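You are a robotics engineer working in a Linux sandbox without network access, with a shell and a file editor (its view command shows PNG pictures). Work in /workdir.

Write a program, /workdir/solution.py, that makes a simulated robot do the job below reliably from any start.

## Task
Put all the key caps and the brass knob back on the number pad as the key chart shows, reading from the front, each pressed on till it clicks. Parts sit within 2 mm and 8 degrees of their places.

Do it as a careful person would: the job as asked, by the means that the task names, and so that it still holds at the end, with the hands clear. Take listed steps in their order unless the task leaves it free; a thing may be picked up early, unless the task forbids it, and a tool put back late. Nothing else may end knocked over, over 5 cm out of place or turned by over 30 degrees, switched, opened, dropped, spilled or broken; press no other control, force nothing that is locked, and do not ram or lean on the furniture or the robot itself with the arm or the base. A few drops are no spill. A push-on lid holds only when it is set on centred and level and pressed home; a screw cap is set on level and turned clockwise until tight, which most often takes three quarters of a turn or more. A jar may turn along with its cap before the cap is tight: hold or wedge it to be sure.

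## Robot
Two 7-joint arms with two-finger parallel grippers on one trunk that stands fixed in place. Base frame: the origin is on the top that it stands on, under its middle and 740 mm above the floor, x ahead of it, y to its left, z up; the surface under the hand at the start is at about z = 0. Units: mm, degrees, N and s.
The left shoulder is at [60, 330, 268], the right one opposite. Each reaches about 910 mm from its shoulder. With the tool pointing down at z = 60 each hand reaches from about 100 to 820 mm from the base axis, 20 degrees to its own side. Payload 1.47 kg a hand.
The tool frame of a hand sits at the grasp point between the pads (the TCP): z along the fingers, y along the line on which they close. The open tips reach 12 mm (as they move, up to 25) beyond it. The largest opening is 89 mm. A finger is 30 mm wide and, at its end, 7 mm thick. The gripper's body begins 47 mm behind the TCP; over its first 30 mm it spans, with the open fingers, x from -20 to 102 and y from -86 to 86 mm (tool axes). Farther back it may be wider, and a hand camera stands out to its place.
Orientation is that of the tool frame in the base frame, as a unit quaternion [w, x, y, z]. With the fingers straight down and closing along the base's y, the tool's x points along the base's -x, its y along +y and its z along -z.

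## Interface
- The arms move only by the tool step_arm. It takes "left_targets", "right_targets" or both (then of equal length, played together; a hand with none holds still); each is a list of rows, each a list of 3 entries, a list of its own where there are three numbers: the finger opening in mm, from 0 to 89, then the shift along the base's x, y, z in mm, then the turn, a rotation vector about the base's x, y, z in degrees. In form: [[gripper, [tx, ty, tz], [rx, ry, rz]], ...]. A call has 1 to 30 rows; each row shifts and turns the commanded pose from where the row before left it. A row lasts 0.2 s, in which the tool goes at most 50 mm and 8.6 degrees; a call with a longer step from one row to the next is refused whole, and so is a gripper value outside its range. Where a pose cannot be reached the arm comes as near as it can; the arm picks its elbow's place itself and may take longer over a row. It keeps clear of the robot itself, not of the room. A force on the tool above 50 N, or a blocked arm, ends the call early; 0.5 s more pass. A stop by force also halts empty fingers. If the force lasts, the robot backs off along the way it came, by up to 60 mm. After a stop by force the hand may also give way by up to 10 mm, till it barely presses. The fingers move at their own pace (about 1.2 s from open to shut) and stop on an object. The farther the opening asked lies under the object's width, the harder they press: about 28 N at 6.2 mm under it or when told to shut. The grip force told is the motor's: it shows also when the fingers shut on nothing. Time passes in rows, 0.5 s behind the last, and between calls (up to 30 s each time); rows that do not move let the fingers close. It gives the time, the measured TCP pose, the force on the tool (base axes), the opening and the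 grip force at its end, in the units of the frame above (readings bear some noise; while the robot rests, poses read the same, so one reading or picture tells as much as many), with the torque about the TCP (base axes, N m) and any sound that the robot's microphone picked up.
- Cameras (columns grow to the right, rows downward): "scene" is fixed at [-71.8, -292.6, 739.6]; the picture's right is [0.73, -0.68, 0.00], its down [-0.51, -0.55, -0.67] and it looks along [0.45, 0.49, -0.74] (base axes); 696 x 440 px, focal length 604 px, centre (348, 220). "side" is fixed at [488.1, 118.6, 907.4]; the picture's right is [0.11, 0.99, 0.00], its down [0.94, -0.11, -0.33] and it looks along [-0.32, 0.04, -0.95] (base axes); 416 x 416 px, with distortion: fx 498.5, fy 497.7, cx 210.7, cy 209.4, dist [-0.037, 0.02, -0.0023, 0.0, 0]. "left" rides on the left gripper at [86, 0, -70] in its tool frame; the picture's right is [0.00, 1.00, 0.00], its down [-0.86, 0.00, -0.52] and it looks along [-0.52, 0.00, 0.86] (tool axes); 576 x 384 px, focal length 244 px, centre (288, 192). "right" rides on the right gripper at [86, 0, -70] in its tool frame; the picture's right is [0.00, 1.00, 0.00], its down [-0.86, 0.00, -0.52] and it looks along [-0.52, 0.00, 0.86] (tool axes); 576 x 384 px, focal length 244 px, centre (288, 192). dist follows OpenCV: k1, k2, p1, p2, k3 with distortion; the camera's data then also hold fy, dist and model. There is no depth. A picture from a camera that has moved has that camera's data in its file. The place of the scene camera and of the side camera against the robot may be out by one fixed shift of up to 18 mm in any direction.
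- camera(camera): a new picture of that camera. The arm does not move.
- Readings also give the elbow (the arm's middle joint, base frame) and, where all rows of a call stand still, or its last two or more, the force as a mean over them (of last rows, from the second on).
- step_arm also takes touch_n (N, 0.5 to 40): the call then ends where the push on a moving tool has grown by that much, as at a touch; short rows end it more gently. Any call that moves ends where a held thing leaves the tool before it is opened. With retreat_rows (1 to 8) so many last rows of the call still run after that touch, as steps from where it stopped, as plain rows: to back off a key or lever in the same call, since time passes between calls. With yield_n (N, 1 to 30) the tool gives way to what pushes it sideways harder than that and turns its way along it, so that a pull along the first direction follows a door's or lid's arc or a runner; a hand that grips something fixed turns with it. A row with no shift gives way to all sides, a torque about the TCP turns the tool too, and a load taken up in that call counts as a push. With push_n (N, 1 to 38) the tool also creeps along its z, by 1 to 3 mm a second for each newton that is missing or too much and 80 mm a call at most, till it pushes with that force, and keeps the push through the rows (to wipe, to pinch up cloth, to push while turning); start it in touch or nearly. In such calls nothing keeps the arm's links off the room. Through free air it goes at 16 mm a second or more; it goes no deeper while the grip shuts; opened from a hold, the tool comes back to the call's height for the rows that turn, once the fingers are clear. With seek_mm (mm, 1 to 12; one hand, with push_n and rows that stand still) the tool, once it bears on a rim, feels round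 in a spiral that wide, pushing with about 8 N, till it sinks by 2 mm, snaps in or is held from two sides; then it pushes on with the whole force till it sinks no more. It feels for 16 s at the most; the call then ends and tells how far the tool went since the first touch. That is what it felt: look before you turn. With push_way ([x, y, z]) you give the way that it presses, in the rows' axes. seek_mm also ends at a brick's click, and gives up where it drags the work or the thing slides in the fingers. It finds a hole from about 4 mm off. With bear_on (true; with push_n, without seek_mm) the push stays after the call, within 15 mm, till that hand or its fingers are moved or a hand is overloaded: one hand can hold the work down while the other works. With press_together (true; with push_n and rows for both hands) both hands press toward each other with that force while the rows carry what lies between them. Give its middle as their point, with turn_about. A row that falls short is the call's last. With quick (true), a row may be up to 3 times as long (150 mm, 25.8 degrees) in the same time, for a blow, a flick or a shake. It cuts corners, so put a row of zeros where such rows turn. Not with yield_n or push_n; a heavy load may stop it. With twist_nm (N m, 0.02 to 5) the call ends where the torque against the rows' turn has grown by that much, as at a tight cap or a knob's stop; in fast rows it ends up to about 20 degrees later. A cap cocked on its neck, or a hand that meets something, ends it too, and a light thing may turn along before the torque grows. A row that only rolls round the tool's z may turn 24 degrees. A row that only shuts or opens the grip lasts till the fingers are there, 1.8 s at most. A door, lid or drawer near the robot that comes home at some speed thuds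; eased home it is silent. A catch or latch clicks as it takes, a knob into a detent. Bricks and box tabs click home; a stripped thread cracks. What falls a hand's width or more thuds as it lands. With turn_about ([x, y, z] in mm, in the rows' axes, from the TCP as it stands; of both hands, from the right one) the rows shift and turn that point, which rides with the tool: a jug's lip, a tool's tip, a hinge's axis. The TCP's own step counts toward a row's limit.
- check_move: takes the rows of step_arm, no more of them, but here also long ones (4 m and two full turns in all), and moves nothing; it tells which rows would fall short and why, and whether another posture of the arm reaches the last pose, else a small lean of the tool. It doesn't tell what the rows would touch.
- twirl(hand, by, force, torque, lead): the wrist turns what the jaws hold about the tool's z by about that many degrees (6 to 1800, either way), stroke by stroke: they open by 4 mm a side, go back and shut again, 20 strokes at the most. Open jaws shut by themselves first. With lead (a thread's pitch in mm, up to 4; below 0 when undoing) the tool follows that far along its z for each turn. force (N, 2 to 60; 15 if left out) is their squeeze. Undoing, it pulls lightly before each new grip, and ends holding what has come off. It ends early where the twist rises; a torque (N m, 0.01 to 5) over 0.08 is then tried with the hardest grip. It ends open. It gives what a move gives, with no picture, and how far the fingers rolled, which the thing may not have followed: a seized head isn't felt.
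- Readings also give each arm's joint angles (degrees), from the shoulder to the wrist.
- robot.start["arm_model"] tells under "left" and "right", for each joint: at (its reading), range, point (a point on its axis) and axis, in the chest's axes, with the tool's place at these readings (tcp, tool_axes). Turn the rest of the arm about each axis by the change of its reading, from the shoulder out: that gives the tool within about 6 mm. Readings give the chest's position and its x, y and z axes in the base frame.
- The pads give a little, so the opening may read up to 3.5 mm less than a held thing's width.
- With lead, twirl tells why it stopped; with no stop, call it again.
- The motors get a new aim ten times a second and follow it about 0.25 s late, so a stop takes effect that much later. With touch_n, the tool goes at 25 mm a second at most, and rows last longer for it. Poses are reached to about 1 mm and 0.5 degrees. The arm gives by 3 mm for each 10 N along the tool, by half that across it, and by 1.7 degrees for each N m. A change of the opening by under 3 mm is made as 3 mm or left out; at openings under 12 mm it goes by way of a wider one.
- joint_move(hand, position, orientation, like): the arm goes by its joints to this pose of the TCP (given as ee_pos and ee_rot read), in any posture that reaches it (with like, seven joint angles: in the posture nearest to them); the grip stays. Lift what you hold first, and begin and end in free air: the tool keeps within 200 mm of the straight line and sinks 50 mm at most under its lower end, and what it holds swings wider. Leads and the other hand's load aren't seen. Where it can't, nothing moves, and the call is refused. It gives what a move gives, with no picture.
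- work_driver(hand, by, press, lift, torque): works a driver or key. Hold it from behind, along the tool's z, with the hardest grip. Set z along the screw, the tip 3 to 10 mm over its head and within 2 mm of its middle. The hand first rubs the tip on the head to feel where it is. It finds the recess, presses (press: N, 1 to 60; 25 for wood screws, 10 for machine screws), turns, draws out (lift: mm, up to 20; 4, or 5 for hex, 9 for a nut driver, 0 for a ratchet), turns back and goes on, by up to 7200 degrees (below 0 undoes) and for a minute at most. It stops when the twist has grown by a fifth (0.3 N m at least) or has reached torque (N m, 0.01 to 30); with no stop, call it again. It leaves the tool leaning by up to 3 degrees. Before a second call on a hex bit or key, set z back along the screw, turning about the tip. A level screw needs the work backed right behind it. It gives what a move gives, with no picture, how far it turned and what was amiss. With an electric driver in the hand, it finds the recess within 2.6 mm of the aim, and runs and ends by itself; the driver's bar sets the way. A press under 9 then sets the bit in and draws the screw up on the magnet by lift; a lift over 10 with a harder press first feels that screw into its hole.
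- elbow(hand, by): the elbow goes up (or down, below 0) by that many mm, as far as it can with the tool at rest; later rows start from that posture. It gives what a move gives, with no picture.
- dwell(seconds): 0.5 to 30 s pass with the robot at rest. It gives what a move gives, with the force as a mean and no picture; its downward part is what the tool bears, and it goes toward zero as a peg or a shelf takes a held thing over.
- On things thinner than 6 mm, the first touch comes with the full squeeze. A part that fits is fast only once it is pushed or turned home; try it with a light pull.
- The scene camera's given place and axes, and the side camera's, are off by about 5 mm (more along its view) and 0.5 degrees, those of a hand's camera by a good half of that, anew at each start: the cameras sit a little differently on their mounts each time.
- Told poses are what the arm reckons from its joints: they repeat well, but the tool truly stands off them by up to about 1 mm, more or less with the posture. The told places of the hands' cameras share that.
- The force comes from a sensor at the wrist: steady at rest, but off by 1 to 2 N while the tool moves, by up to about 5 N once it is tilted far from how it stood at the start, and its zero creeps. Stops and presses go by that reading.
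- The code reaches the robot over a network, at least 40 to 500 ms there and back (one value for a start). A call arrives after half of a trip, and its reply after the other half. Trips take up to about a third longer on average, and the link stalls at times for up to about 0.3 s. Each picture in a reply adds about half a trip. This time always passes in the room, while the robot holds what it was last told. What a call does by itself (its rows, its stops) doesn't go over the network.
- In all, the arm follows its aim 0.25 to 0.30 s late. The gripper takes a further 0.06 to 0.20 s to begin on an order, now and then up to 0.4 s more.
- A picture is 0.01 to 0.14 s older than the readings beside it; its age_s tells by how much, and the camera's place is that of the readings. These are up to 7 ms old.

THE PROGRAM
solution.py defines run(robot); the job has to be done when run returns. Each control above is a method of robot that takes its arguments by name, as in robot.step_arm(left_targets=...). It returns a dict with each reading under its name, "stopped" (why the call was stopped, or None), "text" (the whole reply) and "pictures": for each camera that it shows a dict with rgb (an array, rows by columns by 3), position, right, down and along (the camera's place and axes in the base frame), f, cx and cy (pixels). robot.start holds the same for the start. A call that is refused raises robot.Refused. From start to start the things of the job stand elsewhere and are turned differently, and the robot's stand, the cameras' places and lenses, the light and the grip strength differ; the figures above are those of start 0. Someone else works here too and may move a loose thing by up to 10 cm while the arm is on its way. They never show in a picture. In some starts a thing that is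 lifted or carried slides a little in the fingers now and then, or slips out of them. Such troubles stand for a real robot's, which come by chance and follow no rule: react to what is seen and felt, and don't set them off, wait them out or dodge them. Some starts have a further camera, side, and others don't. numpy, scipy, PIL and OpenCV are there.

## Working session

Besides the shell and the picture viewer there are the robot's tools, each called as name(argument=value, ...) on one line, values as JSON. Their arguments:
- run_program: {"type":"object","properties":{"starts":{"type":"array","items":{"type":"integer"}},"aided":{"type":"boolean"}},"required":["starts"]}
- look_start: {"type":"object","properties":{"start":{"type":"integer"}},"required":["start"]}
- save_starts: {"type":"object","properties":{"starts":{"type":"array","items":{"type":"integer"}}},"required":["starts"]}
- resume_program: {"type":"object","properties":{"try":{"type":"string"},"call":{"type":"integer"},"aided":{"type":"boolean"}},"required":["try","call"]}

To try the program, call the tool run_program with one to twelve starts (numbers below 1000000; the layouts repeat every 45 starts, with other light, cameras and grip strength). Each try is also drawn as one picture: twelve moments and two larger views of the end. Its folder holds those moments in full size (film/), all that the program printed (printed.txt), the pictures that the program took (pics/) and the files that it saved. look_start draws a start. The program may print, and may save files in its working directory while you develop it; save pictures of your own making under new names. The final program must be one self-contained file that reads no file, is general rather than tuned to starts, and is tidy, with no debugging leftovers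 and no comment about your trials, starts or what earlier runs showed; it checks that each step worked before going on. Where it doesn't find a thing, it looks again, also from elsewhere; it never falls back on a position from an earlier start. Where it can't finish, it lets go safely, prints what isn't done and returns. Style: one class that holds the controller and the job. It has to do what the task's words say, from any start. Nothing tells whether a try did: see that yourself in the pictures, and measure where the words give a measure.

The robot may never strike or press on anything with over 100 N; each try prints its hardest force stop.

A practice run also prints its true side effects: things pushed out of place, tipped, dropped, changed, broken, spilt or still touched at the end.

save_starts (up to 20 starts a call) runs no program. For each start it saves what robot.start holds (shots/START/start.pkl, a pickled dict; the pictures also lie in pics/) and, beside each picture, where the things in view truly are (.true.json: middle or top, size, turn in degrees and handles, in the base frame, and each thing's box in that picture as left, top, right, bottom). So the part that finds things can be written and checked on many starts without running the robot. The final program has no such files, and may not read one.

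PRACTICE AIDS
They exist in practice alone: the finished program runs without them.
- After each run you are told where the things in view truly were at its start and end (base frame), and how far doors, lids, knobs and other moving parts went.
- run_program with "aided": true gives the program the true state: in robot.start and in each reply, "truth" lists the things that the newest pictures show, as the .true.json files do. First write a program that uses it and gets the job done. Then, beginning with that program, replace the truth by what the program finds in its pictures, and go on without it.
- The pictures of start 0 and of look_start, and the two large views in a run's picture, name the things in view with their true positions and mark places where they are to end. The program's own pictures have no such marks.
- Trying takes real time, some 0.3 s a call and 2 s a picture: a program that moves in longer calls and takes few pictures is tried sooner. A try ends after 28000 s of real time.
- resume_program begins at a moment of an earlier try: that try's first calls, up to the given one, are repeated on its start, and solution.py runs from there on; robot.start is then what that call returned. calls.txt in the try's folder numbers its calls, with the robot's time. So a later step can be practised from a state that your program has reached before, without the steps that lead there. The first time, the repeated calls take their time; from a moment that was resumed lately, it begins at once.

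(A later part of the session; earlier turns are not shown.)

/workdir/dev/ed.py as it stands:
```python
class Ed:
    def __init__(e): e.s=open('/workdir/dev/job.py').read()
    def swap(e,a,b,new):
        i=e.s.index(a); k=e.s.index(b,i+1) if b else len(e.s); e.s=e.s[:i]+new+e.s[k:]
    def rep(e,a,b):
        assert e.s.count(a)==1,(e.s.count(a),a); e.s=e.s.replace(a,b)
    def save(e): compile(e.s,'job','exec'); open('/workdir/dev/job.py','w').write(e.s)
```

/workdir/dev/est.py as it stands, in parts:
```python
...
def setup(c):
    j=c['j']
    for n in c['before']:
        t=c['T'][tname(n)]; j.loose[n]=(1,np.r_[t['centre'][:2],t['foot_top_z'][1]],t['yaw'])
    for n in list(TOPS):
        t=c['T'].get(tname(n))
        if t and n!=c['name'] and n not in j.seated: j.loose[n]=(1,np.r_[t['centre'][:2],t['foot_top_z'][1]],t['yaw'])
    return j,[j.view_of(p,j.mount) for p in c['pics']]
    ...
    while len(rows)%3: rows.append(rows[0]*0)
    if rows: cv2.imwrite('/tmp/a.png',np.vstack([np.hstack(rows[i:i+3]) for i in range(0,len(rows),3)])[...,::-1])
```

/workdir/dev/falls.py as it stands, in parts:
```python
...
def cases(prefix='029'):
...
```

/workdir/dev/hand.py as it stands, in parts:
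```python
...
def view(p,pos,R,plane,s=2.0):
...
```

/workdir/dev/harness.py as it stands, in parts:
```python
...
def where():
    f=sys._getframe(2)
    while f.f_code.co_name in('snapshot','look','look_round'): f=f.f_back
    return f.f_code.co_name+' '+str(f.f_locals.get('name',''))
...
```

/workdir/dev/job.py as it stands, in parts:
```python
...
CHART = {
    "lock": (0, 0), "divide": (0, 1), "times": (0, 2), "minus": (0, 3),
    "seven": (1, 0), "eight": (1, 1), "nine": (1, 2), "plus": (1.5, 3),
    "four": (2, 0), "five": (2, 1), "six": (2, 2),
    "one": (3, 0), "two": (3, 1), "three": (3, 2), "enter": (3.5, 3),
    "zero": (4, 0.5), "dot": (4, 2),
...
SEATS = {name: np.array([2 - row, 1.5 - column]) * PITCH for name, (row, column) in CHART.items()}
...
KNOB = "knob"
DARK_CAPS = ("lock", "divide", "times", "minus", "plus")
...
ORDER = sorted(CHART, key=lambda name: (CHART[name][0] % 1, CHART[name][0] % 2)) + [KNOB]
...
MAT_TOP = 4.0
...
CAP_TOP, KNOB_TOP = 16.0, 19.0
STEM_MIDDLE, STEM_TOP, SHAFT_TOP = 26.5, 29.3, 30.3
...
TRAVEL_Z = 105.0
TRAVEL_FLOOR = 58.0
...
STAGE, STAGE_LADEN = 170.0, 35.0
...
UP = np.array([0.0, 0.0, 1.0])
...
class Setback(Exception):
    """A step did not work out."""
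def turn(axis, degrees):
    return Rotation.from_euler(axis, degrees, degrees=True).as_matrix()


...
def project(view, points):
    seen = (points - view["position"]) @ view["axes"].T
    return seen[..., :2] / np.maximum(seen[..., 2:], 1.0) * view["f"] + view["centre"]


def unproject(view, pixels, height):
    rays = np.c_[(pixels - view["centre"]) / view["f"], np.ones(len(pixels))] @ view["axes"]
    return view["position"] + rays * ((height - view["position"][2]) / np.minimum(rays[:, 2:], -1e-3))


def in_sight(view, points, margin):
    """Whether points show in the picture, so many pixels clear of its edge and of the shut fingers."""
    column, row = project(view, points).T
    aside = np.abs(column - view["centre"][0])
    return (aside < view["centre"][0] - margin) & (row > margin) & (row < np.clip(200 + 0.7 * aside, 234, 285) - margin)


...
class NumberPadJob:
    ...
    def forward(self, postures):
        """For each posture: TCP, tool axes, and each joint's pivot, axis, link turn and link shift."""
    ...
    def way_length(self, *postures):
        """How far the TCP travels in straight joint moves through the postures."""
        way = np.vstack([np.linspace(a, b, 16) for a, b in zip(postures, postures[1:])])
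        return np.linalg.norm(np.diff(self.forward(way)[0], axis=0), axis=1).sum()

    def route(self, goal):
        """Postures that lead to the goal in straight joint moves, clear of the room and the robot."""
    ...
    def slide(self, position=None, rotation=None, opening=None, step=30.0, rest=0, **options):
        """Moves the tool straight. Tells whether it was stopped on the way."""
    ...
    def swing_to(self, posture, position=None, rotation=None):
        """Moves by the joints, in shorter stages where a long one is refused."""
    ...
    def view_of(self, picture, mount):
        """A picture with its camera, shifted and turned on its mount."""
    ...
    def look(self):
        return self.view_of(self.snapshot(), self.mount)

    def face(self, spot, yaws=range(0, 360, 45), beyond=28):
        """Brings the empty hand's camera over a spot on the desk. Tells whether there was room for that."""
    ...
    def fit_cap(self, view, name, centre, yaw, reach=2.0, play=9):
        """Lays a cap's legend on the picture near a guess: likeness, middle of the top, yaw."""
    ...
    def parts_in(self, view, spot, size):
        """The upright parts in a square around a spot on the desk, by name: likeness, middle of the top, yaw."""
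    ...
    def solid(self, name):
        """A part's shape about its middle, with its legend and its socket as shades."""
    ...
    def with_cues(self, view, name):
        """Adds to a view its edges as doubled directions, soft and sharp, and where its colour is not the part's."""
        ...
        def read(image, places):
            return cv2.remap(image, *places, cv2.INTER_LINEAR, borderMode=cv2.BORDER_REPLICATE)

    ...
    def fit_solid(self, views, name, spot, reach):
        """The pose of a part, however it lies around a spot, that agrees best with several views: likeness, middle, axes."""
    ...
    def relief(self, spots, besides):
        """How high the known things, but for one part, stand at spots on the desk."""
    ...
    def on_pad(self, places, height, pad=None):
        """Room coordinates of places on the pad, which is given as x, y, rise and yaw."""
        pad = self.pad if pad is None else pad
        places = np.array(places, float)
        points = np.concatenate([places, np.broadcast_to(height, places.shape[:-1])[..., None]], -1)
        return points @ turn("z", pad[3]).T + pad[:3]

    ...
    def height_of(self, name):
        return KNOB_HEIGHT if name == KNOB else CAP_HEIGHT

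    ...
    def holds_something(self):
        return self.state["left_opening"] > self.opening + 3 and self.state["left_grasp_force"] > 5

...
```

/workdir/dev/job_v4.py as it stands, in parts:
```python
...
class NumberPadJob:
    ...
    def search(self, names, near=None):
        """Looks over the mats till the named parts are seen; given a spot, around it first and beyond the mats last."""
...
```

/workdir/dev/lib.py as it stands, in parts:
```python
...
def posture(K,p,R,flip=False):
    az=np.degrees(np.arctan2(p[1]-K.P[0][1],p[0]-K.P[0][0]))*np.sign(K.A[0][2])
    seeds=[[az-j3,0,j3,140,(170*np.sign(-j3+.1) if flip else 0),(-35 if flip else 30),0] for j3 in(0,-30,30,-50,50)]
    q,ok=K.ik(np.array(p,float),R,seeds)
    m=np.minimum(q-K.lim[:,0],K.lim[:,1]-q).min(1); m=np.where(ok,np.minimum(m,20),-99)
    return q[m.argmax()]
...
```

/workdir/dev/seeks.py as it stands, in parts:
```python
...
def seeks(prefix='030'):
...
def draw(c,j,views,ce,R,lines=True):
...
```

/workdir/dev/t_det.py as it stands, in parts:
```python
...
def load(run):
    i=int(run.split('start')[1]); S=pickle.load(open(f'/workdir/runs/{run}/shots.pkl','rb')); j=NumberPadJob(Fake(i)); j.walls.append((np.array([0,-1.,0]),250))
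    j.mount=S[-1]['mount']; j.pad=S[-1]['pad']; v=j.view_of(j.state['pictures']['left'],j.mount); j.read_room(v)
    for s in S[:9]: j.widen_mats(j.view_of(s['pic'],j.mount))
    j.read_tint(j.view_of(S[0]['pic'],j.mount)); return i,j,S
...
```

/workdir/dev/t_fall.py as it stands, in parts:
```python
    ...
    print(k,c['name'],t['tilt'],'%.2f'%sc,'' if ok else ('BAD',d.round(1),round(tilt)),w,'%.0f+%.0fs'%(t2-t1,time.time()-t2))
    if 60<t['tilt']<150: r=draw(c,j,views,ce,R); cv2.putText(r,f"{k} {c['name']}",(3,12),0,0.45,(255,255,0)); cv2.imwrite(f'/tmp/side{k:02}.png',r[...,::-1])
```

```bash
cd /workdir; cat > dev/t_sk.py <<'E'
from seeks import *
C=seeks(sys.argv[2] if len(sys.argv)>2 else '030'); rows=[]
for k in map(int,sys.argv[1].split(',')):
    c=C[k]; j=c['j']; views=[j.view_of(p,j.mount) for p in c['pics']]; ce=np.array(c['t']['centre'])
    sc,p,R=j.fit_solid(views,c['name'],c['spot'],110)
    fo=[]
    for v in views:
        w=j.with_cues(v,c['name']); u=np.int32(project(v,ce)); fo.append(round(float(cv2.blur(w['foreign'],(13,13))[u[1],u[0]]),2) if in_sight(v,ce,16) else None)
    s2,p2,R2=j.fit_solid(views,c['name'],ce[:2],8)
    print(k,c['name'],round(sc,2),p is not None and (p-ce).round(1),'| local',round(s2,2),p2 is not None and ((p2-ce).round(1),round(np.degrees(np.arccos(R2[2,2])))),c['t']['tilt'],fo)
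    r=np.hstack([draw(c,j,views,ce,np.eye(3),False),draw(c,j,views,p2,R2) if p2 is not None else np.zeros((140,560,3),np.uint8)])
    cv2.putText(r,f"{k} {c['name']}",(3,12),0,0.45,(255,255,0)); rows.append(r)
cv2.imwrite('/tmp/a.png',np.vstack(rows)[...,::-1])
E
python dev/t_sk.py 10,28,97,100,126,157,178
```

```text
10 divide 0.05 [ 0.8 -0.4  2. ] | local 0.22 (array([-0.3, -0.1, -0.3]), 89) 89 [0.0, 0.0, 0.0, None]
28 divide 0.2 [-51.   98.8 -10.4] | local 0.12 (array([-0.1,  0.1, -0.4]), 89) 89 [0.0, 0.0, 0.0, 0.0]
97 knob 0.07 [-0.1  0.1  0.3] | local 0.07 (array([-0. , -0.1,  0.2]), 77) 78 [0.0, 0.0, 0.0, 0.0]
100 knob 0.18 [-0.4  0.5  0.9] | local 0.19 (array([-0.3,  0.5,  1.1]), 71) 78 [0.0, 0.0, 0.0, 0.0]
126 times 0.19 [ 0.2 -1.7  8.8] | local 0.19 (array([ 0.1, -1.9,  9.3]), 114) 93 [0.0, 0.0, 0.0, 0.04]
157 six 0.36 [-113.7  114.7   -4.4] | local 0.23 (array([ 0.2,  0.1, -0.6]), 93) 93 [0.35, 0.01, 0.0, 0.0]
178 knob 0.17 [ 0.3  0.7 -0.4] | local 0.19 (array([ 0.3,  0.6, -0.5]), 89) 90 [0.05, 0.0, 0.05, 0.0]
```

View /tmp/a.png

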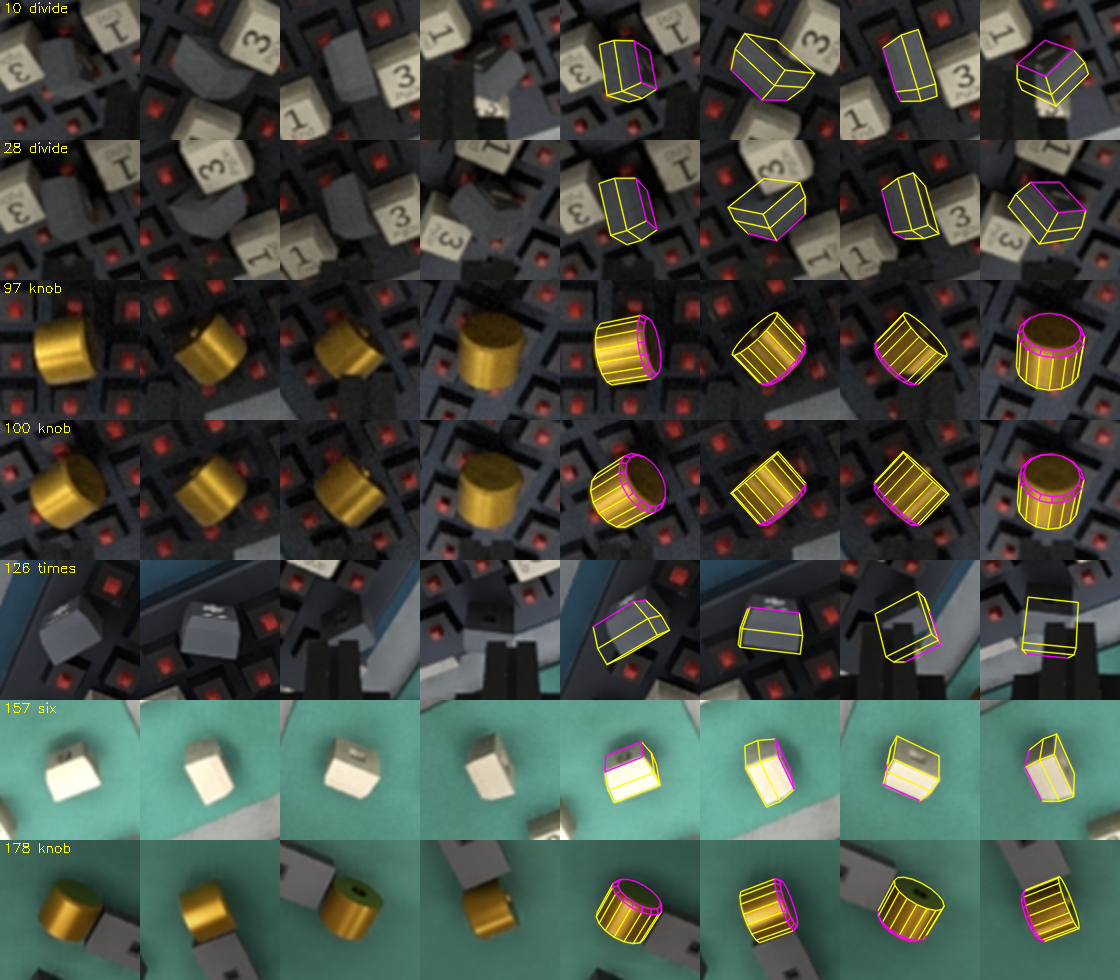

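```bash
cd /workdir; python - <<'E'
import pickle,cv2,numpy as np
T=[]
for i in (0,4,13,21,31,38):
    s=pickle.load(open(f'shots/{i}/start.pkl','rb')); T.append(cv2.resize(s['pictures']['scene']['rgb'],None,fx=.75,fy=.75,interpolation=cv2.INTER_AREA))
cv2.imwrite('/tmp/a.png',np.vstack([np.hstack(T[:3]),np.hstack(T[3:])])[...,::-1])
E
```

```text
(no output)
```

View /tmp/a.png

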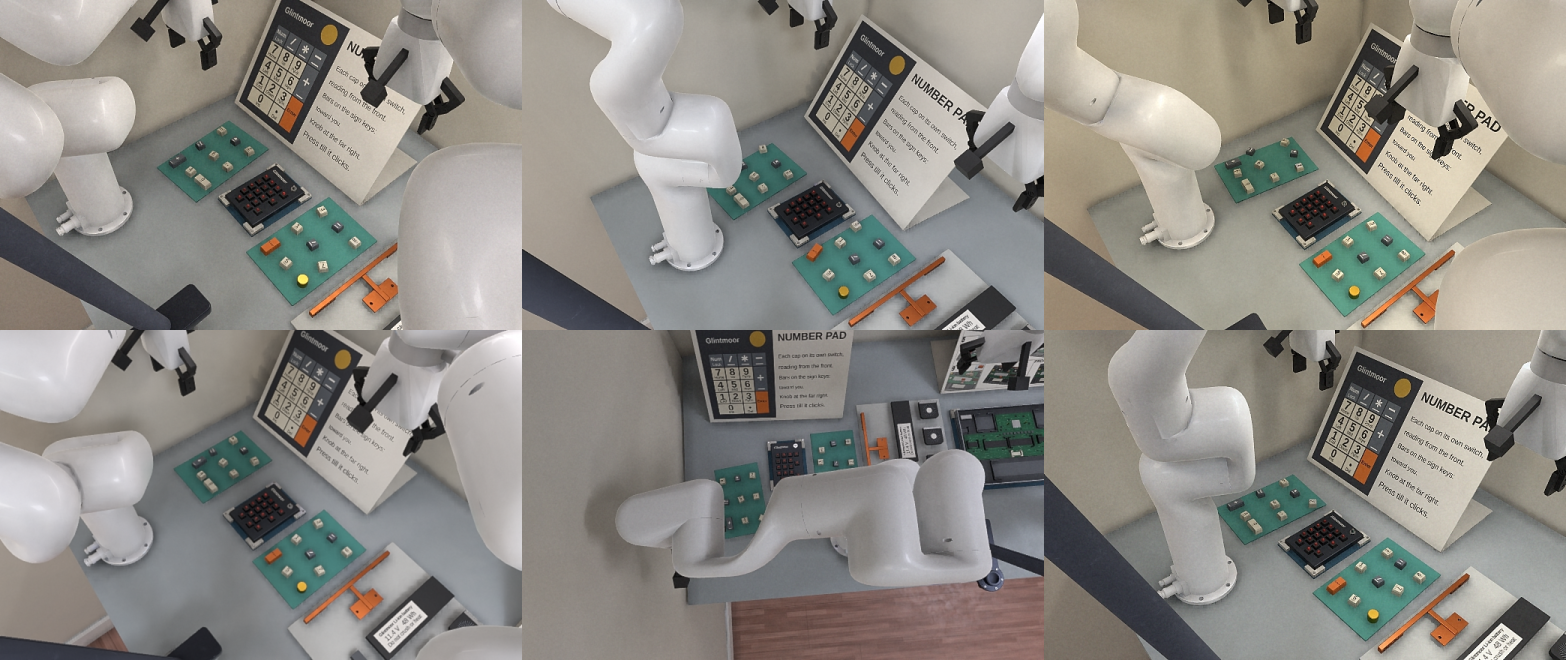

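```bash
cd /workdir; cp dev/job.py dev/job_v5.py; cd dev; python - <<'E'
from ed import Ed
e=Ed()
e.rep('''        if name in DARK_CAPS:
            foreign |= cv2.medianBlur(np.uint8(view["grey"].clip(0, 255)), 9) > 1.2 * np.percentile(view["grey"], 70)
        return dict(view, edges=(2 * cv2.GaussianBlur(edges, (0, 0), 1.8), edges), foreign=np.float32(foreign))
''','''        if name in DARK_CAPS:
            foreign |= cv2.medianBlur(np.uint8(view["grey"].clip(0, 255)), 9) > 1.2 * np.percentile(view["grey"], 70)
        elif name != "enter":
            foreign &= (rgb * self.tint).max(2) < 245
        return dict(view, edges=(2 * cv2.GaussianBlur(edges, (0, 0), 1.8), edges), foreign=np.float32(foreign))
''')
e.rep('''Solid = namedtuple("Solid", "corners normals edges sides points faces shades")''','''Solid = namedtuple("Solid", "corners normals edges sides points faces shades matte")''')
e.rep('''face_of[pairs], points, faces, shades)''','''face_of[pairs], points, faces, shades, 0.5 if name == KNOB else 1.0)''')
e.rep('''        faults = read(view["foreign"], places) + 1.5 * np.abs(grey - shades) - 0.75 * np.abs(shades - 1)''',
'''        faults = read(view["foreign"], places) + solid.matte * (1.5 * np.abs(grey - shades) - 0.75 * np.abs(shades - 1))''')
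e.rep('''        probes = np.vstack([solid.corners, np.diag(half), -np.diag(half)])''','''        probes = np.vstack([np.zeros(3), solid.corners, np.diag(half), -np.diag(half)])''')
e.rep('''                seen = np.nonzero(in_sight(view, centres, 16))[0]''','''                seen = np.nonzero(in_sight(view, centres, 26))[0]''')
e.rep('''            sunk = np.maximum(0, under - points[..., 2] - 0.5).mean(1)
            return np.where(count > 1, total / (count + 0.15) - 0.1 * sunk, -np.inf)''','''            sunk = np.maximum(0, under - points[..., 2] - 0.5)
            return np.where((count > 1) & (sunk[:, 0] < 2), total / (count + 0.15) - 0.1 * sunk.mean(1), -np.inf)''')
e.rep('''            seen = in_sight(view, cells, 16)
            column, row = np.int32(project(view, cells[seen])).T
            votes[seen] += np.where(cv2.blur(view["foreign"], (13, 13))[row, column] < 0.3, 1, -np.inf)
        cells = cells[votes > 1]''','''            seen = in_sight(view, cells, 26)
            column, row = np.int32(project(view, cells[seen])).T
            votes[seen] += 1
            doubts[seen] += cv2.blur(view["foreign"], (13, 13))[row, column]
        cells = cells[(votes > 1) & (doubts < 0.17 * votes)]''')
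e.rep('''        votes = np.zeros(len(cells))
''','''        votes, doubts = np.zeros((2, len(cells)))
''')
e.save()
E
cat > t_all.py <<'E'
from seeks import *
from est import setup
cv2.setNumThreads(1)
C=seeks('030'); F=cases()
for c in F:
    if len(c['pics'])>1: setup(c); c['spot']=np.array(c['t']['centre'][:2])+(20,-10); C.append(c)
out=[]; seen=set()
for k,c in enumerate(C):
    key=(c['run'],c['name'],tuple((c['spot']/5).round()),c['t'] and tuple(np.round(np.array(c['t']['centre'])/4)))
    if key in seen or c['name']=='zero': continue
    seen.add(key)
    if len(seen)%2!=int(sys.argv[1]): continue
    j=c['j']; views=[j.view_of(p,j.mount) for p in c['pics']]
    sc,p,R=j.fit_solid(views,c['name'],c['spot'],110); t=c['t']
    near=p is not None and min([(np.linalg.norm(p-u['centre']),n) for n,u in c['T'].items()] or [(99,'')])
    out.append(dict(k=k,run=c['run'],name=c['name'],sc=sc,p=p,R=R,t=t,d=t and np.linalg.norm(t['centre'][:2]-c['spot']),near=near,floor=p is not None and float(j.relief(p[:2],c['name'])),off=p is not None and np.linalg.norm(p[:2]-c['spot'])))
pickle.dump(out,open(f'/tmp/all{sys.argv[1]}.pkl','wb'))
E
cat > t_all2.py <<'E'
import pickle,numpy as np
O=sorted(pickle.load(open('/tmp/all0.pkl','rb'))+pickle.load(open('/tmp/all1.pkl','rb')),key=lambda o:o['k'])
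good=[];
for o in O:
    ok=o['t'] and o['p'] is not None and np.linalg.norm(o['p']-o['t']['centre'])<3 and abs(np.degrees(np.arccos(o['R'][2,2]))-o['t']['tilt'])<12
    if ok: good.append((round(float(o['sc']),2),o['k'],o['name'],o['floor'],round(o['d'])))
    elif o['sc']>0.08 or (o['t'] and o['d']<100): print(o['k'],o['run'][4:],o['name'],'%.2f'%o['sc'],'true d',o['d'] and round(o['d']),o['t'] and o['t']['tilt'],'near',o['near'] and (round(o['near'][0]),o['near'][1][:5]),'floor',o['floor'],'off',round(o['off']),o['p'] is not None and round(o['p'][2]))
print(len(good),sorted(good)[:16])
E
export OMP_NUM_THREADS=1 OPENBLAS_NUM_THREADS=1; time (python t_all.py 0 & python t_all.py 1; wait); python t_all2.py
```

```text
3 start0 three 0.45 true d 0 44 near (46, 'six k') floor 16.0 off 115 9
11 start0 divide 0.14 true d 153 89 near (16, 'plus ') floor 16.0 off 76 24
14 start0 divide 0.11 true d 150 89 near (138, 'plus ') floor 0.0 off 137 17
24 start0 divide 0.08 true d 150 89 near (141, 'plus ') floor 0.0 off 143 9
28 start0 divide 0.08 true d 0 89 near (57, 'four ') floor 16.0 off 107 15
37 start0 divide 0.11 true d 113 89 near (36, 'three') floor 19.141360134997853 off 60 30
60 start10 lock 0.24 true d 78 0 near (3, 'lock ') floor 0.0 off 77 9
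61 start10 lock 0.11 true d 3 0 near (3, 'lock ') floor 0.0 off 1 6
79 start13 one 0.44 true d 130 93 near (2, 'five ') floor 0.0 off 94 6
80 start13 one 0.42 true d 129 93 near (2, 'five ') floor 0.0 off 1 6
81 start13 one 0.41 true d 123 93 near (1, 'five ') floor 4.0 off 2 12
137 start38 nine 0.17 true d 135 93 near (8, 'three') floor 16.0 off 132 15
139 start38 nine 0.17 true d 204 93 near (43, 'four ') floor 16.0 off 100 24
145 start38 nine 0.12 true d 229 93 near (4, 'one k') floor 16.0 off 47 14
146 start38 nine 0.08 true d 202 93 near (4, 'seven') floor 16.0 off 70 14
157 start38 six 0.33 true d 2 93 near (2, 'nine ') floor 0.0 off 161 9
158 start38 six 0.22 true d 115 93 near (49, 'four ') floor 4.0 off 141 9
161 start38 six 0.36 true d 129 93 near (1, 'nine ') floor 0.0 off 49 8
162 start38 six 0.39 true d 131 93 near (1, 'nine ') floor 0.0 off 82 8
205 start13 divide -0.01 true d 22 32 near (2, 'divid') floor 4.0 off 24 16
126 [(0.09, 10, 'divide', 19.141360134997853, 27), (0.12, 83, 'one', 0.0, 102), (0.18, 17, 'divide', 19.141360134997853, 104), (0.18, 97, 'knob', 19.24136013499785, 13), (0.23, 178, 'knob', 4.0, 1), (0.24, 99, 'knob', 19.24136013499785, 127), (0.24, 177, 'knob', 4.0, 5), (0.26, 100, 'knob', 19.24136013499785, 1), (0.27, 8, 'knob', 4.0, 0), (0.27, 125, 'nine', 0.0, 32), (0.29, 176, 'knob', 19.091360134997856, 0), (0.29, 216, 'lock', 4.0, 22), (0.3, 7, 'knob', 4.0, 46), (0.3, 75, 'two', 4.0, 2), (0.3, 228, 'knob', 0.0, 22), (0.31, 93, 'one', 0.0, 1)]
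real	1m33.200s
user	2m53.564s
sys	0m4.917s
```

```bash
cd /workdir/dev; python - <<'E'
from ed import Ed
e=Ed()
e.rep('''        """Adds to a view its edges as doubled directions, soft and sharp, and where its colour is not the part's."""''',
'''        """Adds to a view its edges as doubled directions, soft and sharp, and where its colour is not the part's.

        Where a bare stem is hidden by the part's colour, that speaks for the part.
        """''')
e.rep('''        return dict(view, edges=(2 * cv2.GaussianBlur(edges, (0, 0), 1.8), edges), foreign=np.float32(foreign))
''','''        foreign = np.float32(foreign)
        for key in set(CHART) - self.seated:
            column, row = np.int32(project(view, self.on_pad(SEATS[key], STEM_TOP - 1))).tolist()
            if not cv2.getRectSubPix(foreign, (7, 7), (column, row)).any():
                cv2.circle(foreign, (column, row), 7, -1.0, cv2.FILLED)
        return dict(view, edges=(2 * cv2.GaussianBlur(edges, (0, 0), 1.8), edges), foreign=foreign)
''')
e.rep('''            return np.where((count > 1) & (sunk[:, 0] < 2), total / (count + 0.15) - 0.1 * sunk.mean(1), -np.inf)''',
'''            possible = (count > 1) & (sunk[:, 0] < 2) & (np.abs(centres[:, :2] - spot).max(1) < reach)
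            return np.where(possible, total / (count + 0.15) - 0.1 * sunk.mean(1), -np.inf)''')
e.save()
E
export OMP_NUM_THREADS=1 OPENBLAS_NUM_THREADS=1; time (python t_all.py 0 & python t_all.py 1; wait); python t_all2.py
```

```text
11 start0 divide 0.14 true d 153 89 near (16, 'plus ') floor 16.0 off 76 24
14 start0 divide 0.11 true d 150 89 near (140, 'plus ') floor 0.0 off 140 10
24 start0 divide 0.11 true d 150 89 near (138, 'plus ') floor 0.0 off 135 19
28 start0 divide 0.10 true d 0 89 near (56, 'four ') floor 16.0 off 109 24
42 start0 divide 0.10 true d 153 89 near (16, 'plus ') floor 16.0 off 77 25
60 start10 lock 0.24 true d 78 0 near (3, 'lock ') floor 0.0 off 77 9
79 start13 one 0.44 true d 130 93 near (2, 'five ') floor 0.0 off 94 6
80 start13 one 0.42 true d 129 93 near (2, 'five ') floor 0.0 off 1 6
81 start13 one 0.41 true d 123 93 near (1, 'five ') floor 4.0 off 2 12
137 start38 nine 0.17 true d 135 93 near (8, 'three') floor 16.0 off 132 15
139 start38 nine 0.17 true d 204 93 near (43, 'four ') floor 16.0 off 100 24
143 start38 nine 0.10 true d 163 93 near (34, 'four ') floor 16.0 off 55 15
145 start38 nine 0.11 true d 229 93 near (4, 'one k') floor 16.0 off 47 14
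146 start38 nine 0.08 true d 202 93 near (4, 'seven') floor 16.0 off 70 14
158 start38 six 0.15 true d 115 93 near (51, 'four ') floor 4.0 off 139 9
161 start38 six 0.36 true d 129 93 near (1, 'nine ') floor 0.0 off 49 8
162 start38 six 0.39 true d 131 93 near (1, 'nine ') floor 0.0 off 82 8
127 [(0.08, 61, 'lock', 0.0, 3), (0.12, 83, 'one', 0.0, 102), (0.23, 178, 'knob', 4.0, 1), (0.24, 177, 'knob', 4.0, 5), (0.27, 8, 'knob', 4.0, 0), (0.27, 97, 'knob', 19.24136013499785, 13), (0.27, 125, 'nine', 0.0, 32), (0.28, 99, 'knob', 19.24136013499785, 127), (0.29, 10, 'divide', 19.141360134997853, 27), (0.29, 216, 'lock', 4.0, 22), (0.3, 7, 'knob', 4.0, 46), (0.3, 75, 'two', 4.0, 2), (0.3, 205, 'divide', 4.0, 22), (0.3, 228, 'knob', 0.0, 22), (0.31, 93, 'one', 0.0, 1), (0.31, 132, 'eight', 0.0, 4)]
real	1m33.683s
user	2m55.920s
sys	0m4.574s
```

```bash
cd /workdir; tail -16 runs/030_start4/log.txt | cut -c1-200; grep -c REFUSED runs/02[5-9]*/log.txt runs/030*/log.txt | grep -v ":0"
```

```text
28 joint t 47.7 [308.1, 288.2, 150.5] F [0.2, -0.3, 0.0] op 0.0 22.8 q [-84  29 112 140 147 -56 -34] 3 cl [ 29  59  27 125] 
29 PICTURE 7 calibrate 
30 step_ t 49.0 [310.0, 262.6, 71.8] F [0.0, -0.5, 0.1] op 0.0 23.0 q [-58  22  86 143 143 -40 -27]  cl [80 72 31 45] 
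31 PICTURE 8 calibrate 
32 step_ t 50.9 [307.4, 287.4, 59.3] F [0.0, -0.3, -0.3] op 0.0 22.2 q [-62  23  85 146 141 -38 -30]  cl [67 65 33 33] 
33 step_ t 53.8 [307.6, 287.8, 54.0] F [0.1, -0.4, 0.1] op 0.0 22.7 q [-60  23  83 146 140 -37 -29]  cl [69 65 34 28] ['stopped in row 11 (left hand): touch']
34 step_ t 54.8 [307.7, 288.2, 105.5] F [0.1, -0.3, -0.7] op 0.0 22.7 q [-77  24 101 143 146 -46 -34]  cl [49 63 28 79] 
calib [ -1.18  -0.65  -1.69  -0.06   0.04   0.04 306.35 278.98   4.81] [0.44 0.54 0.44 0.44] 0.34 [17, 16, 17, 17, 17, 17, 17, 17]
35 joint t 60.0 [290.3, 139.0, 105.3] F [0.1, -0.3, 0.1] op 0.0 23.1 q [-30  31  87 134 138 -52 -94] 1 cl [139 105  36  79] 
36 PICTURE 9 survey 
37 joint t 64.7 [427.7, 209.6, 154.2] F [0.1, -0.3, -0.4] op 0.0 22.8 q [ -44   15   95  149   97  -50 -102] 0 cl [ 81  78  32 128] 
37 REFUSED it found no way there; nothing moved
38 joint t 66.0 [461.8, 210.6, 185.1] F [0.1, 0.2, -0.4] op 0.0 22.2 q [ -48    7   96  155   77  -49 -106] 2 cl [ 67  45  25 155] 
38 REFUSED it found no way there; nothing moved
39 joint t 67.1 [468.5, 204.7, 193.5] F [0.1, 0.6, -0.6] op 0.0 22.5 q [ -48    5   95  158   67  -50 -110] 3 cl [ 66  31  22 161] 
39 REFUSED it found no way there; nothing moved
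runs/025_start14/log.txt:4
runs/025_start7/log.txt:5
runs/026_start14/log.txt:8
runs/026_start46/log.txt:12
runs/026_start5/log.txt:7
runs/026_start51/log.txt:21
runs/026_start53/log.txt:12
runs/026_start54/log.txt:6
runs/026_start57/log.txt:21
runs/026_start60/log.txt:12
runs/026_start61/log.txt:17
runs/030_start4/log.txt:3
```

```bash
cd /workdir/dev; python - <<'E'
import re,glob,numpy as np
# smallest self clearance and largest elbow angle reached by joint moves
R=[]
for f in glob.glob('/workdir/runs/0[23]*/log.txt'):
    L=open(f).read().split('\n')
    for i,l in enumerate(L):
        m=re.search(r'joint .* q \[(.*?)\] \d+ cl \[(.*?)\]',l)
        if m: R.append(list(map(int,m.group(1).split()))+list(map(int,m.group(2).split()))+['REFUSED' in L[i+1]])
R=np.array([r for r in R if len(r)==12]); print(len(R))
print(R[np.argsort(R[:,8])[:12]]); print(R[np.argsort(-R[:,3])[:10]]); print(np.percentile(R[:,8],[1,2,5,10,25]))
E
grep -B1 -A2 REFUSED /workdir/runs/026_start51/log.txt | cut -c1-160 | sed 's/F .* q/q/' | head -24; python - <<'E'
import pickle
s=pickle.load(open('/workdir/shots/4/start.pkl','rb')); print(s['arm_model']['left']['range'])
E
```

```text
11014
[[152 -34 -37 164 151 -47   5 277   0  16  75   0]
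 [152 -34 -37 164 151 -47   5 277   1  16  75   0]
 [152 -34 -37 164 151 -47   5 277   1  16  75   0]
 [152 -34 -37 164 151 -47   5 277   1  16  75   0]
 [152 -34 -37 164 151 -47   5 277   1  16  75   0]
 [152 -34 -37 164 151 -47   5 277   1  16  75   0]
 [152 -34 -37 164 151 -47   5 277   1  16  75   0]
 [152 -34 -37 164 151 -47   5 277   1  16  75   0]
 [152 -34 -37 164 151 -47   5 277   1  16  75   0]
 [152 -34 -37 164 151 -47   5 277   1  16  75   0]
 [152 -34 -37 164 151 -47   5 277   1  16  75   0]
 [152 -34 -37 164 151 -47   5 277   1  16  75   0]]
[[ 134   37 -112  172  -25   -1 -103   72   48    8   77    0]
 [ 134   37 -112  172  -25    0 -103   71   50    8   78    0]
 [ 135  -18  -83  172    1  -32  -13  139   57    8   91    0]
 [ 134   37 -112  172  -25   -1 -103   72   49    8   75    0]
 [ 148   26 -152  172 -128  -46   18  103   17    8   70    0]
 [ 134   37 -112  172  -25    0 -103   71   50    8   76    0]
 [  77   -8 -104  171  -90  -38   22   42   35    9   93    0]
 [ 140   47 -113  171  -94  -65  -33  260   40   10   69    0]
 [ -96  -37   16  170 -112  -28  120  153   17   10  120    0]
 [ -53  -47   41  170   36   55 -112   32   31   11   79    0]]
[1. 1. 1. 1. 1.]
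58 joint t 123.3 [434.4, 500.7, 219.8] q [  98   45 -109  144    1   41 -120] 1 cl [ 35  42  36 192] 
58 REFUSED it found no way there; nothing moved
59 joint t 126.1 [545.8, 429.0, 316.7] q [ 104   47 -122  147  -59   -4  -42] 0 cl [ 44  30  34 261] 
59 REFUSED it found no way there; nothing moved
59 REFUSED it found no way there; nothing moved
60 joint t 128.0 [538.3, 387.0, 298.1] q [ 106   47 -125  147  -77  -15  -20] 1 cl [ 38  29  34 259] 
61 joint t 129.5 [507.6, 350.5, 267.3] q [ 106   49 -128  148  -90  -28   -4] 1 cl [ 46  24  32 237] 
--
65 joint t 134.8 [336.3, 359.1, 133.3] q [  92   46 -123  156 -118  -52   20] 1 cl [ 97  66  24 101] 
65 REFUSED it found no way there; nothing moved
65 REFUSED it found no way there; nothing moved
66 joint t 137.2 [499.1, 397.7, 224.0] q [  95   46 -122  153  -78  -31  -15] 1 cl [ 34  54  27 193] 
67 joint t 139.2 [545.4, 458.7, 321.9] q [ 100   45 -120  150  -34  -10  -56] 2 cl [ 49  42  30 280] 
--
84 step_ t 177.9 [295.8, 98.6, 105.8] q [ 152   45 -107  151   52   59   90]  cl [128  27  22  75] 
84 REFUSED it found no way there; nothing moved
85 joint t 180.4 [418.9, 76.5, 108.5] q [137   9 -92 147  95   6  39] 1 cl [ 25 139  33  77] 
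85 REFUSED it found no way there; nothing moved
85 REFUSED it found no way there; nothing moved
86 joint t 182.3 [419.3, 112.8, 102.6] q [127  -1 -81 147 103  -8  28] 7 cl [ 24 152  33  71] 
87 joint t 183.6 [394.3, 153.3, 93.6] q [131 -12 -85 146 114 -23  16] 2 cl [ 44 159  34  61] 
--
89 PICTURE 16 run divide
89 REFUSED it found no way there; nothing moved
[[-175.0, 175.0], [-116.0, 118.0], [-175.0, 175.0], [-3.0, 181.0], [-175.0, 175.0], [-95.0, 178.0], [-175.0, 175.0]]
```

```bash
cd /workdir/dev; python - <<'E'
from ed import Ed
e=Ed()
e.rep('''        self.failures = Counter()
''','''        self.failures = Counter()
        self.random = np.random.default_rng(0)
''')
# routes
e.rep('''    def route(self, goal):
        """Postures that lead to the goal in straight joint moves, clear of the room and the robot."""
        start = self.joints
''','''    def route(self, goal, berth):
        """Postures that lead to the goal in straight joint moves, clear of the room and so many mm clear of the robot."""
        start, random = self.joints, self.random
''')
e.rep('[20, 12, 8, TRAVEL_FLOOR]','[20, berth, 8, TRAVEL_FLOOR]')
e.rep('''        random = np.random.default_rng(0)
        trees''','''        trees''')
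e.rep('[30, 20, 15, 90]','[30, berth + 8, 15, 90]')
e.rep('''                        tree.append(way + [via])
        raise Setback("no clear way for the arm")''','''                        tree.append(way + [via])
        return []''')
e.swap('    def swing_to(','    def park_right_arm','''    def swing_to(self, posture, position=None, rotation=None):
        """Moves by the joints, in shorter stages where a long one is refused. Tells whether the arm went there."""
        if position is None:
            position, rotation = (part[0] for part in self.forward(posture[None])[:2])
        quaternion = np.roll(Rotation.from_matrix(rotation).as_quat(), 1)
        try:
            self.state = self.robot.joint_move(hand="left", position=position.tolist(),
                                               orientation=quaternion.tolist(), like=posture.tolist())
        except self.robot.Refused:
            long = np.abs(posture - self.joints).max() > 14
            return long and self.swing_to((posture + self.joints) / 2) and self.swing_to(posture, position, rotation)
        self.aim, self.aim_rot = position, rotation
        if self.state["stopped"]:
            self.aim, self.aim_rot = self.position, self.rotation
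            raise Setback(self.state["stopped"])
        return True

    def rise(self, height=TRAVEL_Z):
        if self.position[2] < height - 8:
            self.slide(np.r_[self.aim[:2], height])

    def try_travel(self, position, rotation, posture):
        """Goes through free air to a tool pose in the given posture. Tells whether there was a way."""
        self.rise()
        for berth in (22, 36, 12) if posture is not None else ():
            stages, longest = [self.joints], STAGE_LADEN if self.holds_something() else STAGE
            for via in self.route(posture, berth):
                stages.extend(np.linspace(stages[-1], via, 2 + int(self.way_length(stages[-1], via) // longest))[1:])
            if len(stages) > 1 and all(map(self.swing_to, stages[1:-1])) and self.swing_to(posture, position, rotation):
                return True
        return False

    def travel(self, position, rotation, posture):
        if not self.try_travel(position, rotation, posture):
            raise Setback("there is no clear way for the arm")

''')
e.rep('''            raise Setback(f"the arm was stopped ({self.state['stopped']})")''','''            raise Setback(self.state["stopped"])''')
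e.rep('''            cost, *pose = min(options, key=lambda option: option[0])
            if cost < 3:
                self.travel(*pose)
                if self.opening:
                    self.slide(opening=0, rest=2)
                return True
''','''            for cost, *pose in sorted(options, key=lambda option: option[0])[:2]:
                if cost < 3 and self.try_travel(*pose):
                    if self.opening:
                        self.slide(opening=0, rest=2)
                    return True
''')
# estimator
e.rep('''        solid, views, random = self.solid(name), [self.with_cues(view, name) for view in views], np.random.default_rng(0)''',
'''        solid, views, random = self.solid(name), [self.with_cues(view, name) for view in views], self.random''')
e.rep('''        cells = cells[(votes > 1) & (doubts < 0.17 * votes)]
''','''        cells = np.repeat(cells, (votes > 1) * ((doubts < 0.17 * votes) + 6 * (doubts < -0.1 * votes)), 0)
''')
# searching
e.swap('    def note_parts(','    # ---------------------------------------------------------------- choosing a grip','''    def off_mats(self, spot):
        """How far a spot lies outside the mats."""
        return -max(cv2.pointPolygonTest(mat, tuple(spot), True) for mat in self.mats)

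    def spots_round_mats(self, margin):
        """A grid of spots on the mats and so many mm around them, on this side of the walls."""
        grid = self.pad[:2] + np.mgrid[-300:301:12, -420:421:12].reshape(2, -1).T
        grid = grid[np.all([grid @ normal[:2] < offset + 10 for normal, offset in self.walls], 0)]
        return grid[[self.off_mats(spot) < margin for spot in grid]]

    def note_parts(self, view, spot, size):
        """Takes note of the loose parts that the picture shows around a spot."""
        for name, (score, place, yaw) in self.parts_in(view, spot, size).items():
            on_pad = (np.abs((place - self.pad[:3]) @ turn("z", self.pad[3]))[:2] < (80, 55)).all()
            if name in self.seated or on_pad:
                continue
            if self.off_mats(place[:2]) > 5:
                place = unproject(view, project(view, place[None]), place[2] - MAT_TOP)[0]
            rivals = [other for other, (_, there, _) in self.loose.items() if np.linalg.norm(there - place) < 14]
            if size < 100 or all(self.loose[other][0] < score for other in rivals + [name] if other in self.loose):
                for other in rivals:
                    del self.loose[other]
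                self.loose[name], self.last_seen[name] = (score, place, yaw), place

    def survey(self):
        """Looks over the mats till all parts are seen."""
        grid = self.spots_round_mats(12)
        points = np.c_[grid, np.full(len(grid), CAP_TOP)]
        unseen = np.ones(len(grid), bool)
        nearness = np.maximum(0, 1 - np.sum((grid[:, None] - grid) ** 2, 2) / 90 ** 2)
        while unseen.any() and len(self.loose) < len(ORDER):
            spot = grid[(nearness @ unseen).argmax()]
            away = np.linalg.norm(grid - spot, axis=1)
            shown = away < 0
            if self.face(spot):
                view = self.look()
                self.note_parts(view, spot, 250)
                shown = in_sight(view, points, 36) & (away < 110)
            unseen[shown if unseen[shown].any() else away < 90] = False

    def look_round(self, spot):
        """Views of a spot from all sides that the arm can reach."""
        views = []
        for yaw in self.random.uniform(0, 90) + np.arange(0, 360, 90):
            if self.face(spot, (yaw, yaw - 25, yaw + 25), beyond=8):
                views.append(self.look())
                self.note_parts(views[-1], spot, 250)
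        return views

    def seek(self, name):
        """Looks for a part, upright or fallen, ever farther from where it was last. Gives its middle and axes, or None."""
        self.loose = {other: (0.0, place, yaw) for other, (_, place, yaw) in self.loose.items() if other != name}
        self.fallen.pop(name, None)
        near, enough = self.last_seen.get(name, self.pad)[:2], 0.12 if name == KNOB else 0.2
        spots = [near] + sorted(self.spots_round_mats(100), key=lambda spot: np.linalg.norm(spot - near) + self.off_mats(spot))
        while spots:
            spot = spots[0]
            spots = [other for other in spots if np.linalg.norm(other - spot) > 115]
            score, centre, axes = self.fit_solid(self.look_round(spot), name, spot, 110)
            if score > enough - 0.08 and np.linalg.norm(centre[:2] - spot) > (35 if score > 0.35 else 12):
                score, centre, axes = self.fit_solid(self.look_round(centre[:2]), name, centre[:2], 24)
            print("  ", name, "sought", spot.round(), round(score, 2), score > 0 and (centre.round(1).tolist(), axes[:, 2].round(2).tolist()), name in self.loose)
            if name in self.loose:
                _, place, yaw = self.loose[name]
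                if score < enough or axes[2, 2] > 0.985 or np.linalg.norm(centre[:2] - place[:2]) > 12:
                    return place - self.height_of(name) / 2 * UP, turn("z", yaw)
                del self.loose[name]
            if score > enough:
                self.last_seen[name], self.fallen[name] = centre, centre + self.solid(name).corners @ axes.T
                return centre, axes
        return None

''')
e.rep('''            cost = np.interp(tilt, (0, 40, 55, 116, 130), (0, 0.5, 2.5, 2.6, 5)) + 3 * line[2] ** 2 + abs(lean) / 50
            cost += opening / 50 + 2''','''            topples = np.degrees(np.arctan2(np.ptp(solid.corners, axis=0)[:2].sum() - width, self.height_of(name)))
            cost = np.interp(tilt, (0, topples - 16, topples - 1, 172 - topples, 186 - topples), (0, 0.5, 2.5, 2.6, 5))
            cost += 3 * line[2] ** 2 + abs(lean) / 50 + opening / 50 + 2''')
e.rep('self.fit_cap(view, name, expected, self.pad[3] - 90, 3.0, 0)','self.fit_cap(view, name, expected, self.pad[3] - 90, 5.0, 0)')
e.rep('if gaps.min() < 4:','if gaps.min() < 5:')
e.rep('print("calib"','print("   calib"'); e.rep('print(name, "grip"','print("  ", name, "grip"'); e.rep('print(name, "hold"','print("  ", name, "hold"')
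e.save()
E
grep -n "topples" job.py
```

```text
1114:            topples = np.degrees(np.arctan2(np.ptp(solid.corners, axis=0)[:2].sum() - width, self.height_of(name)))
1115:            cost = np.interp(tilt, (0, topples - 16, topples - 1, 172 - topples, 186 - topples), (0, 0.5, 2.5, 2.6, 5))
```

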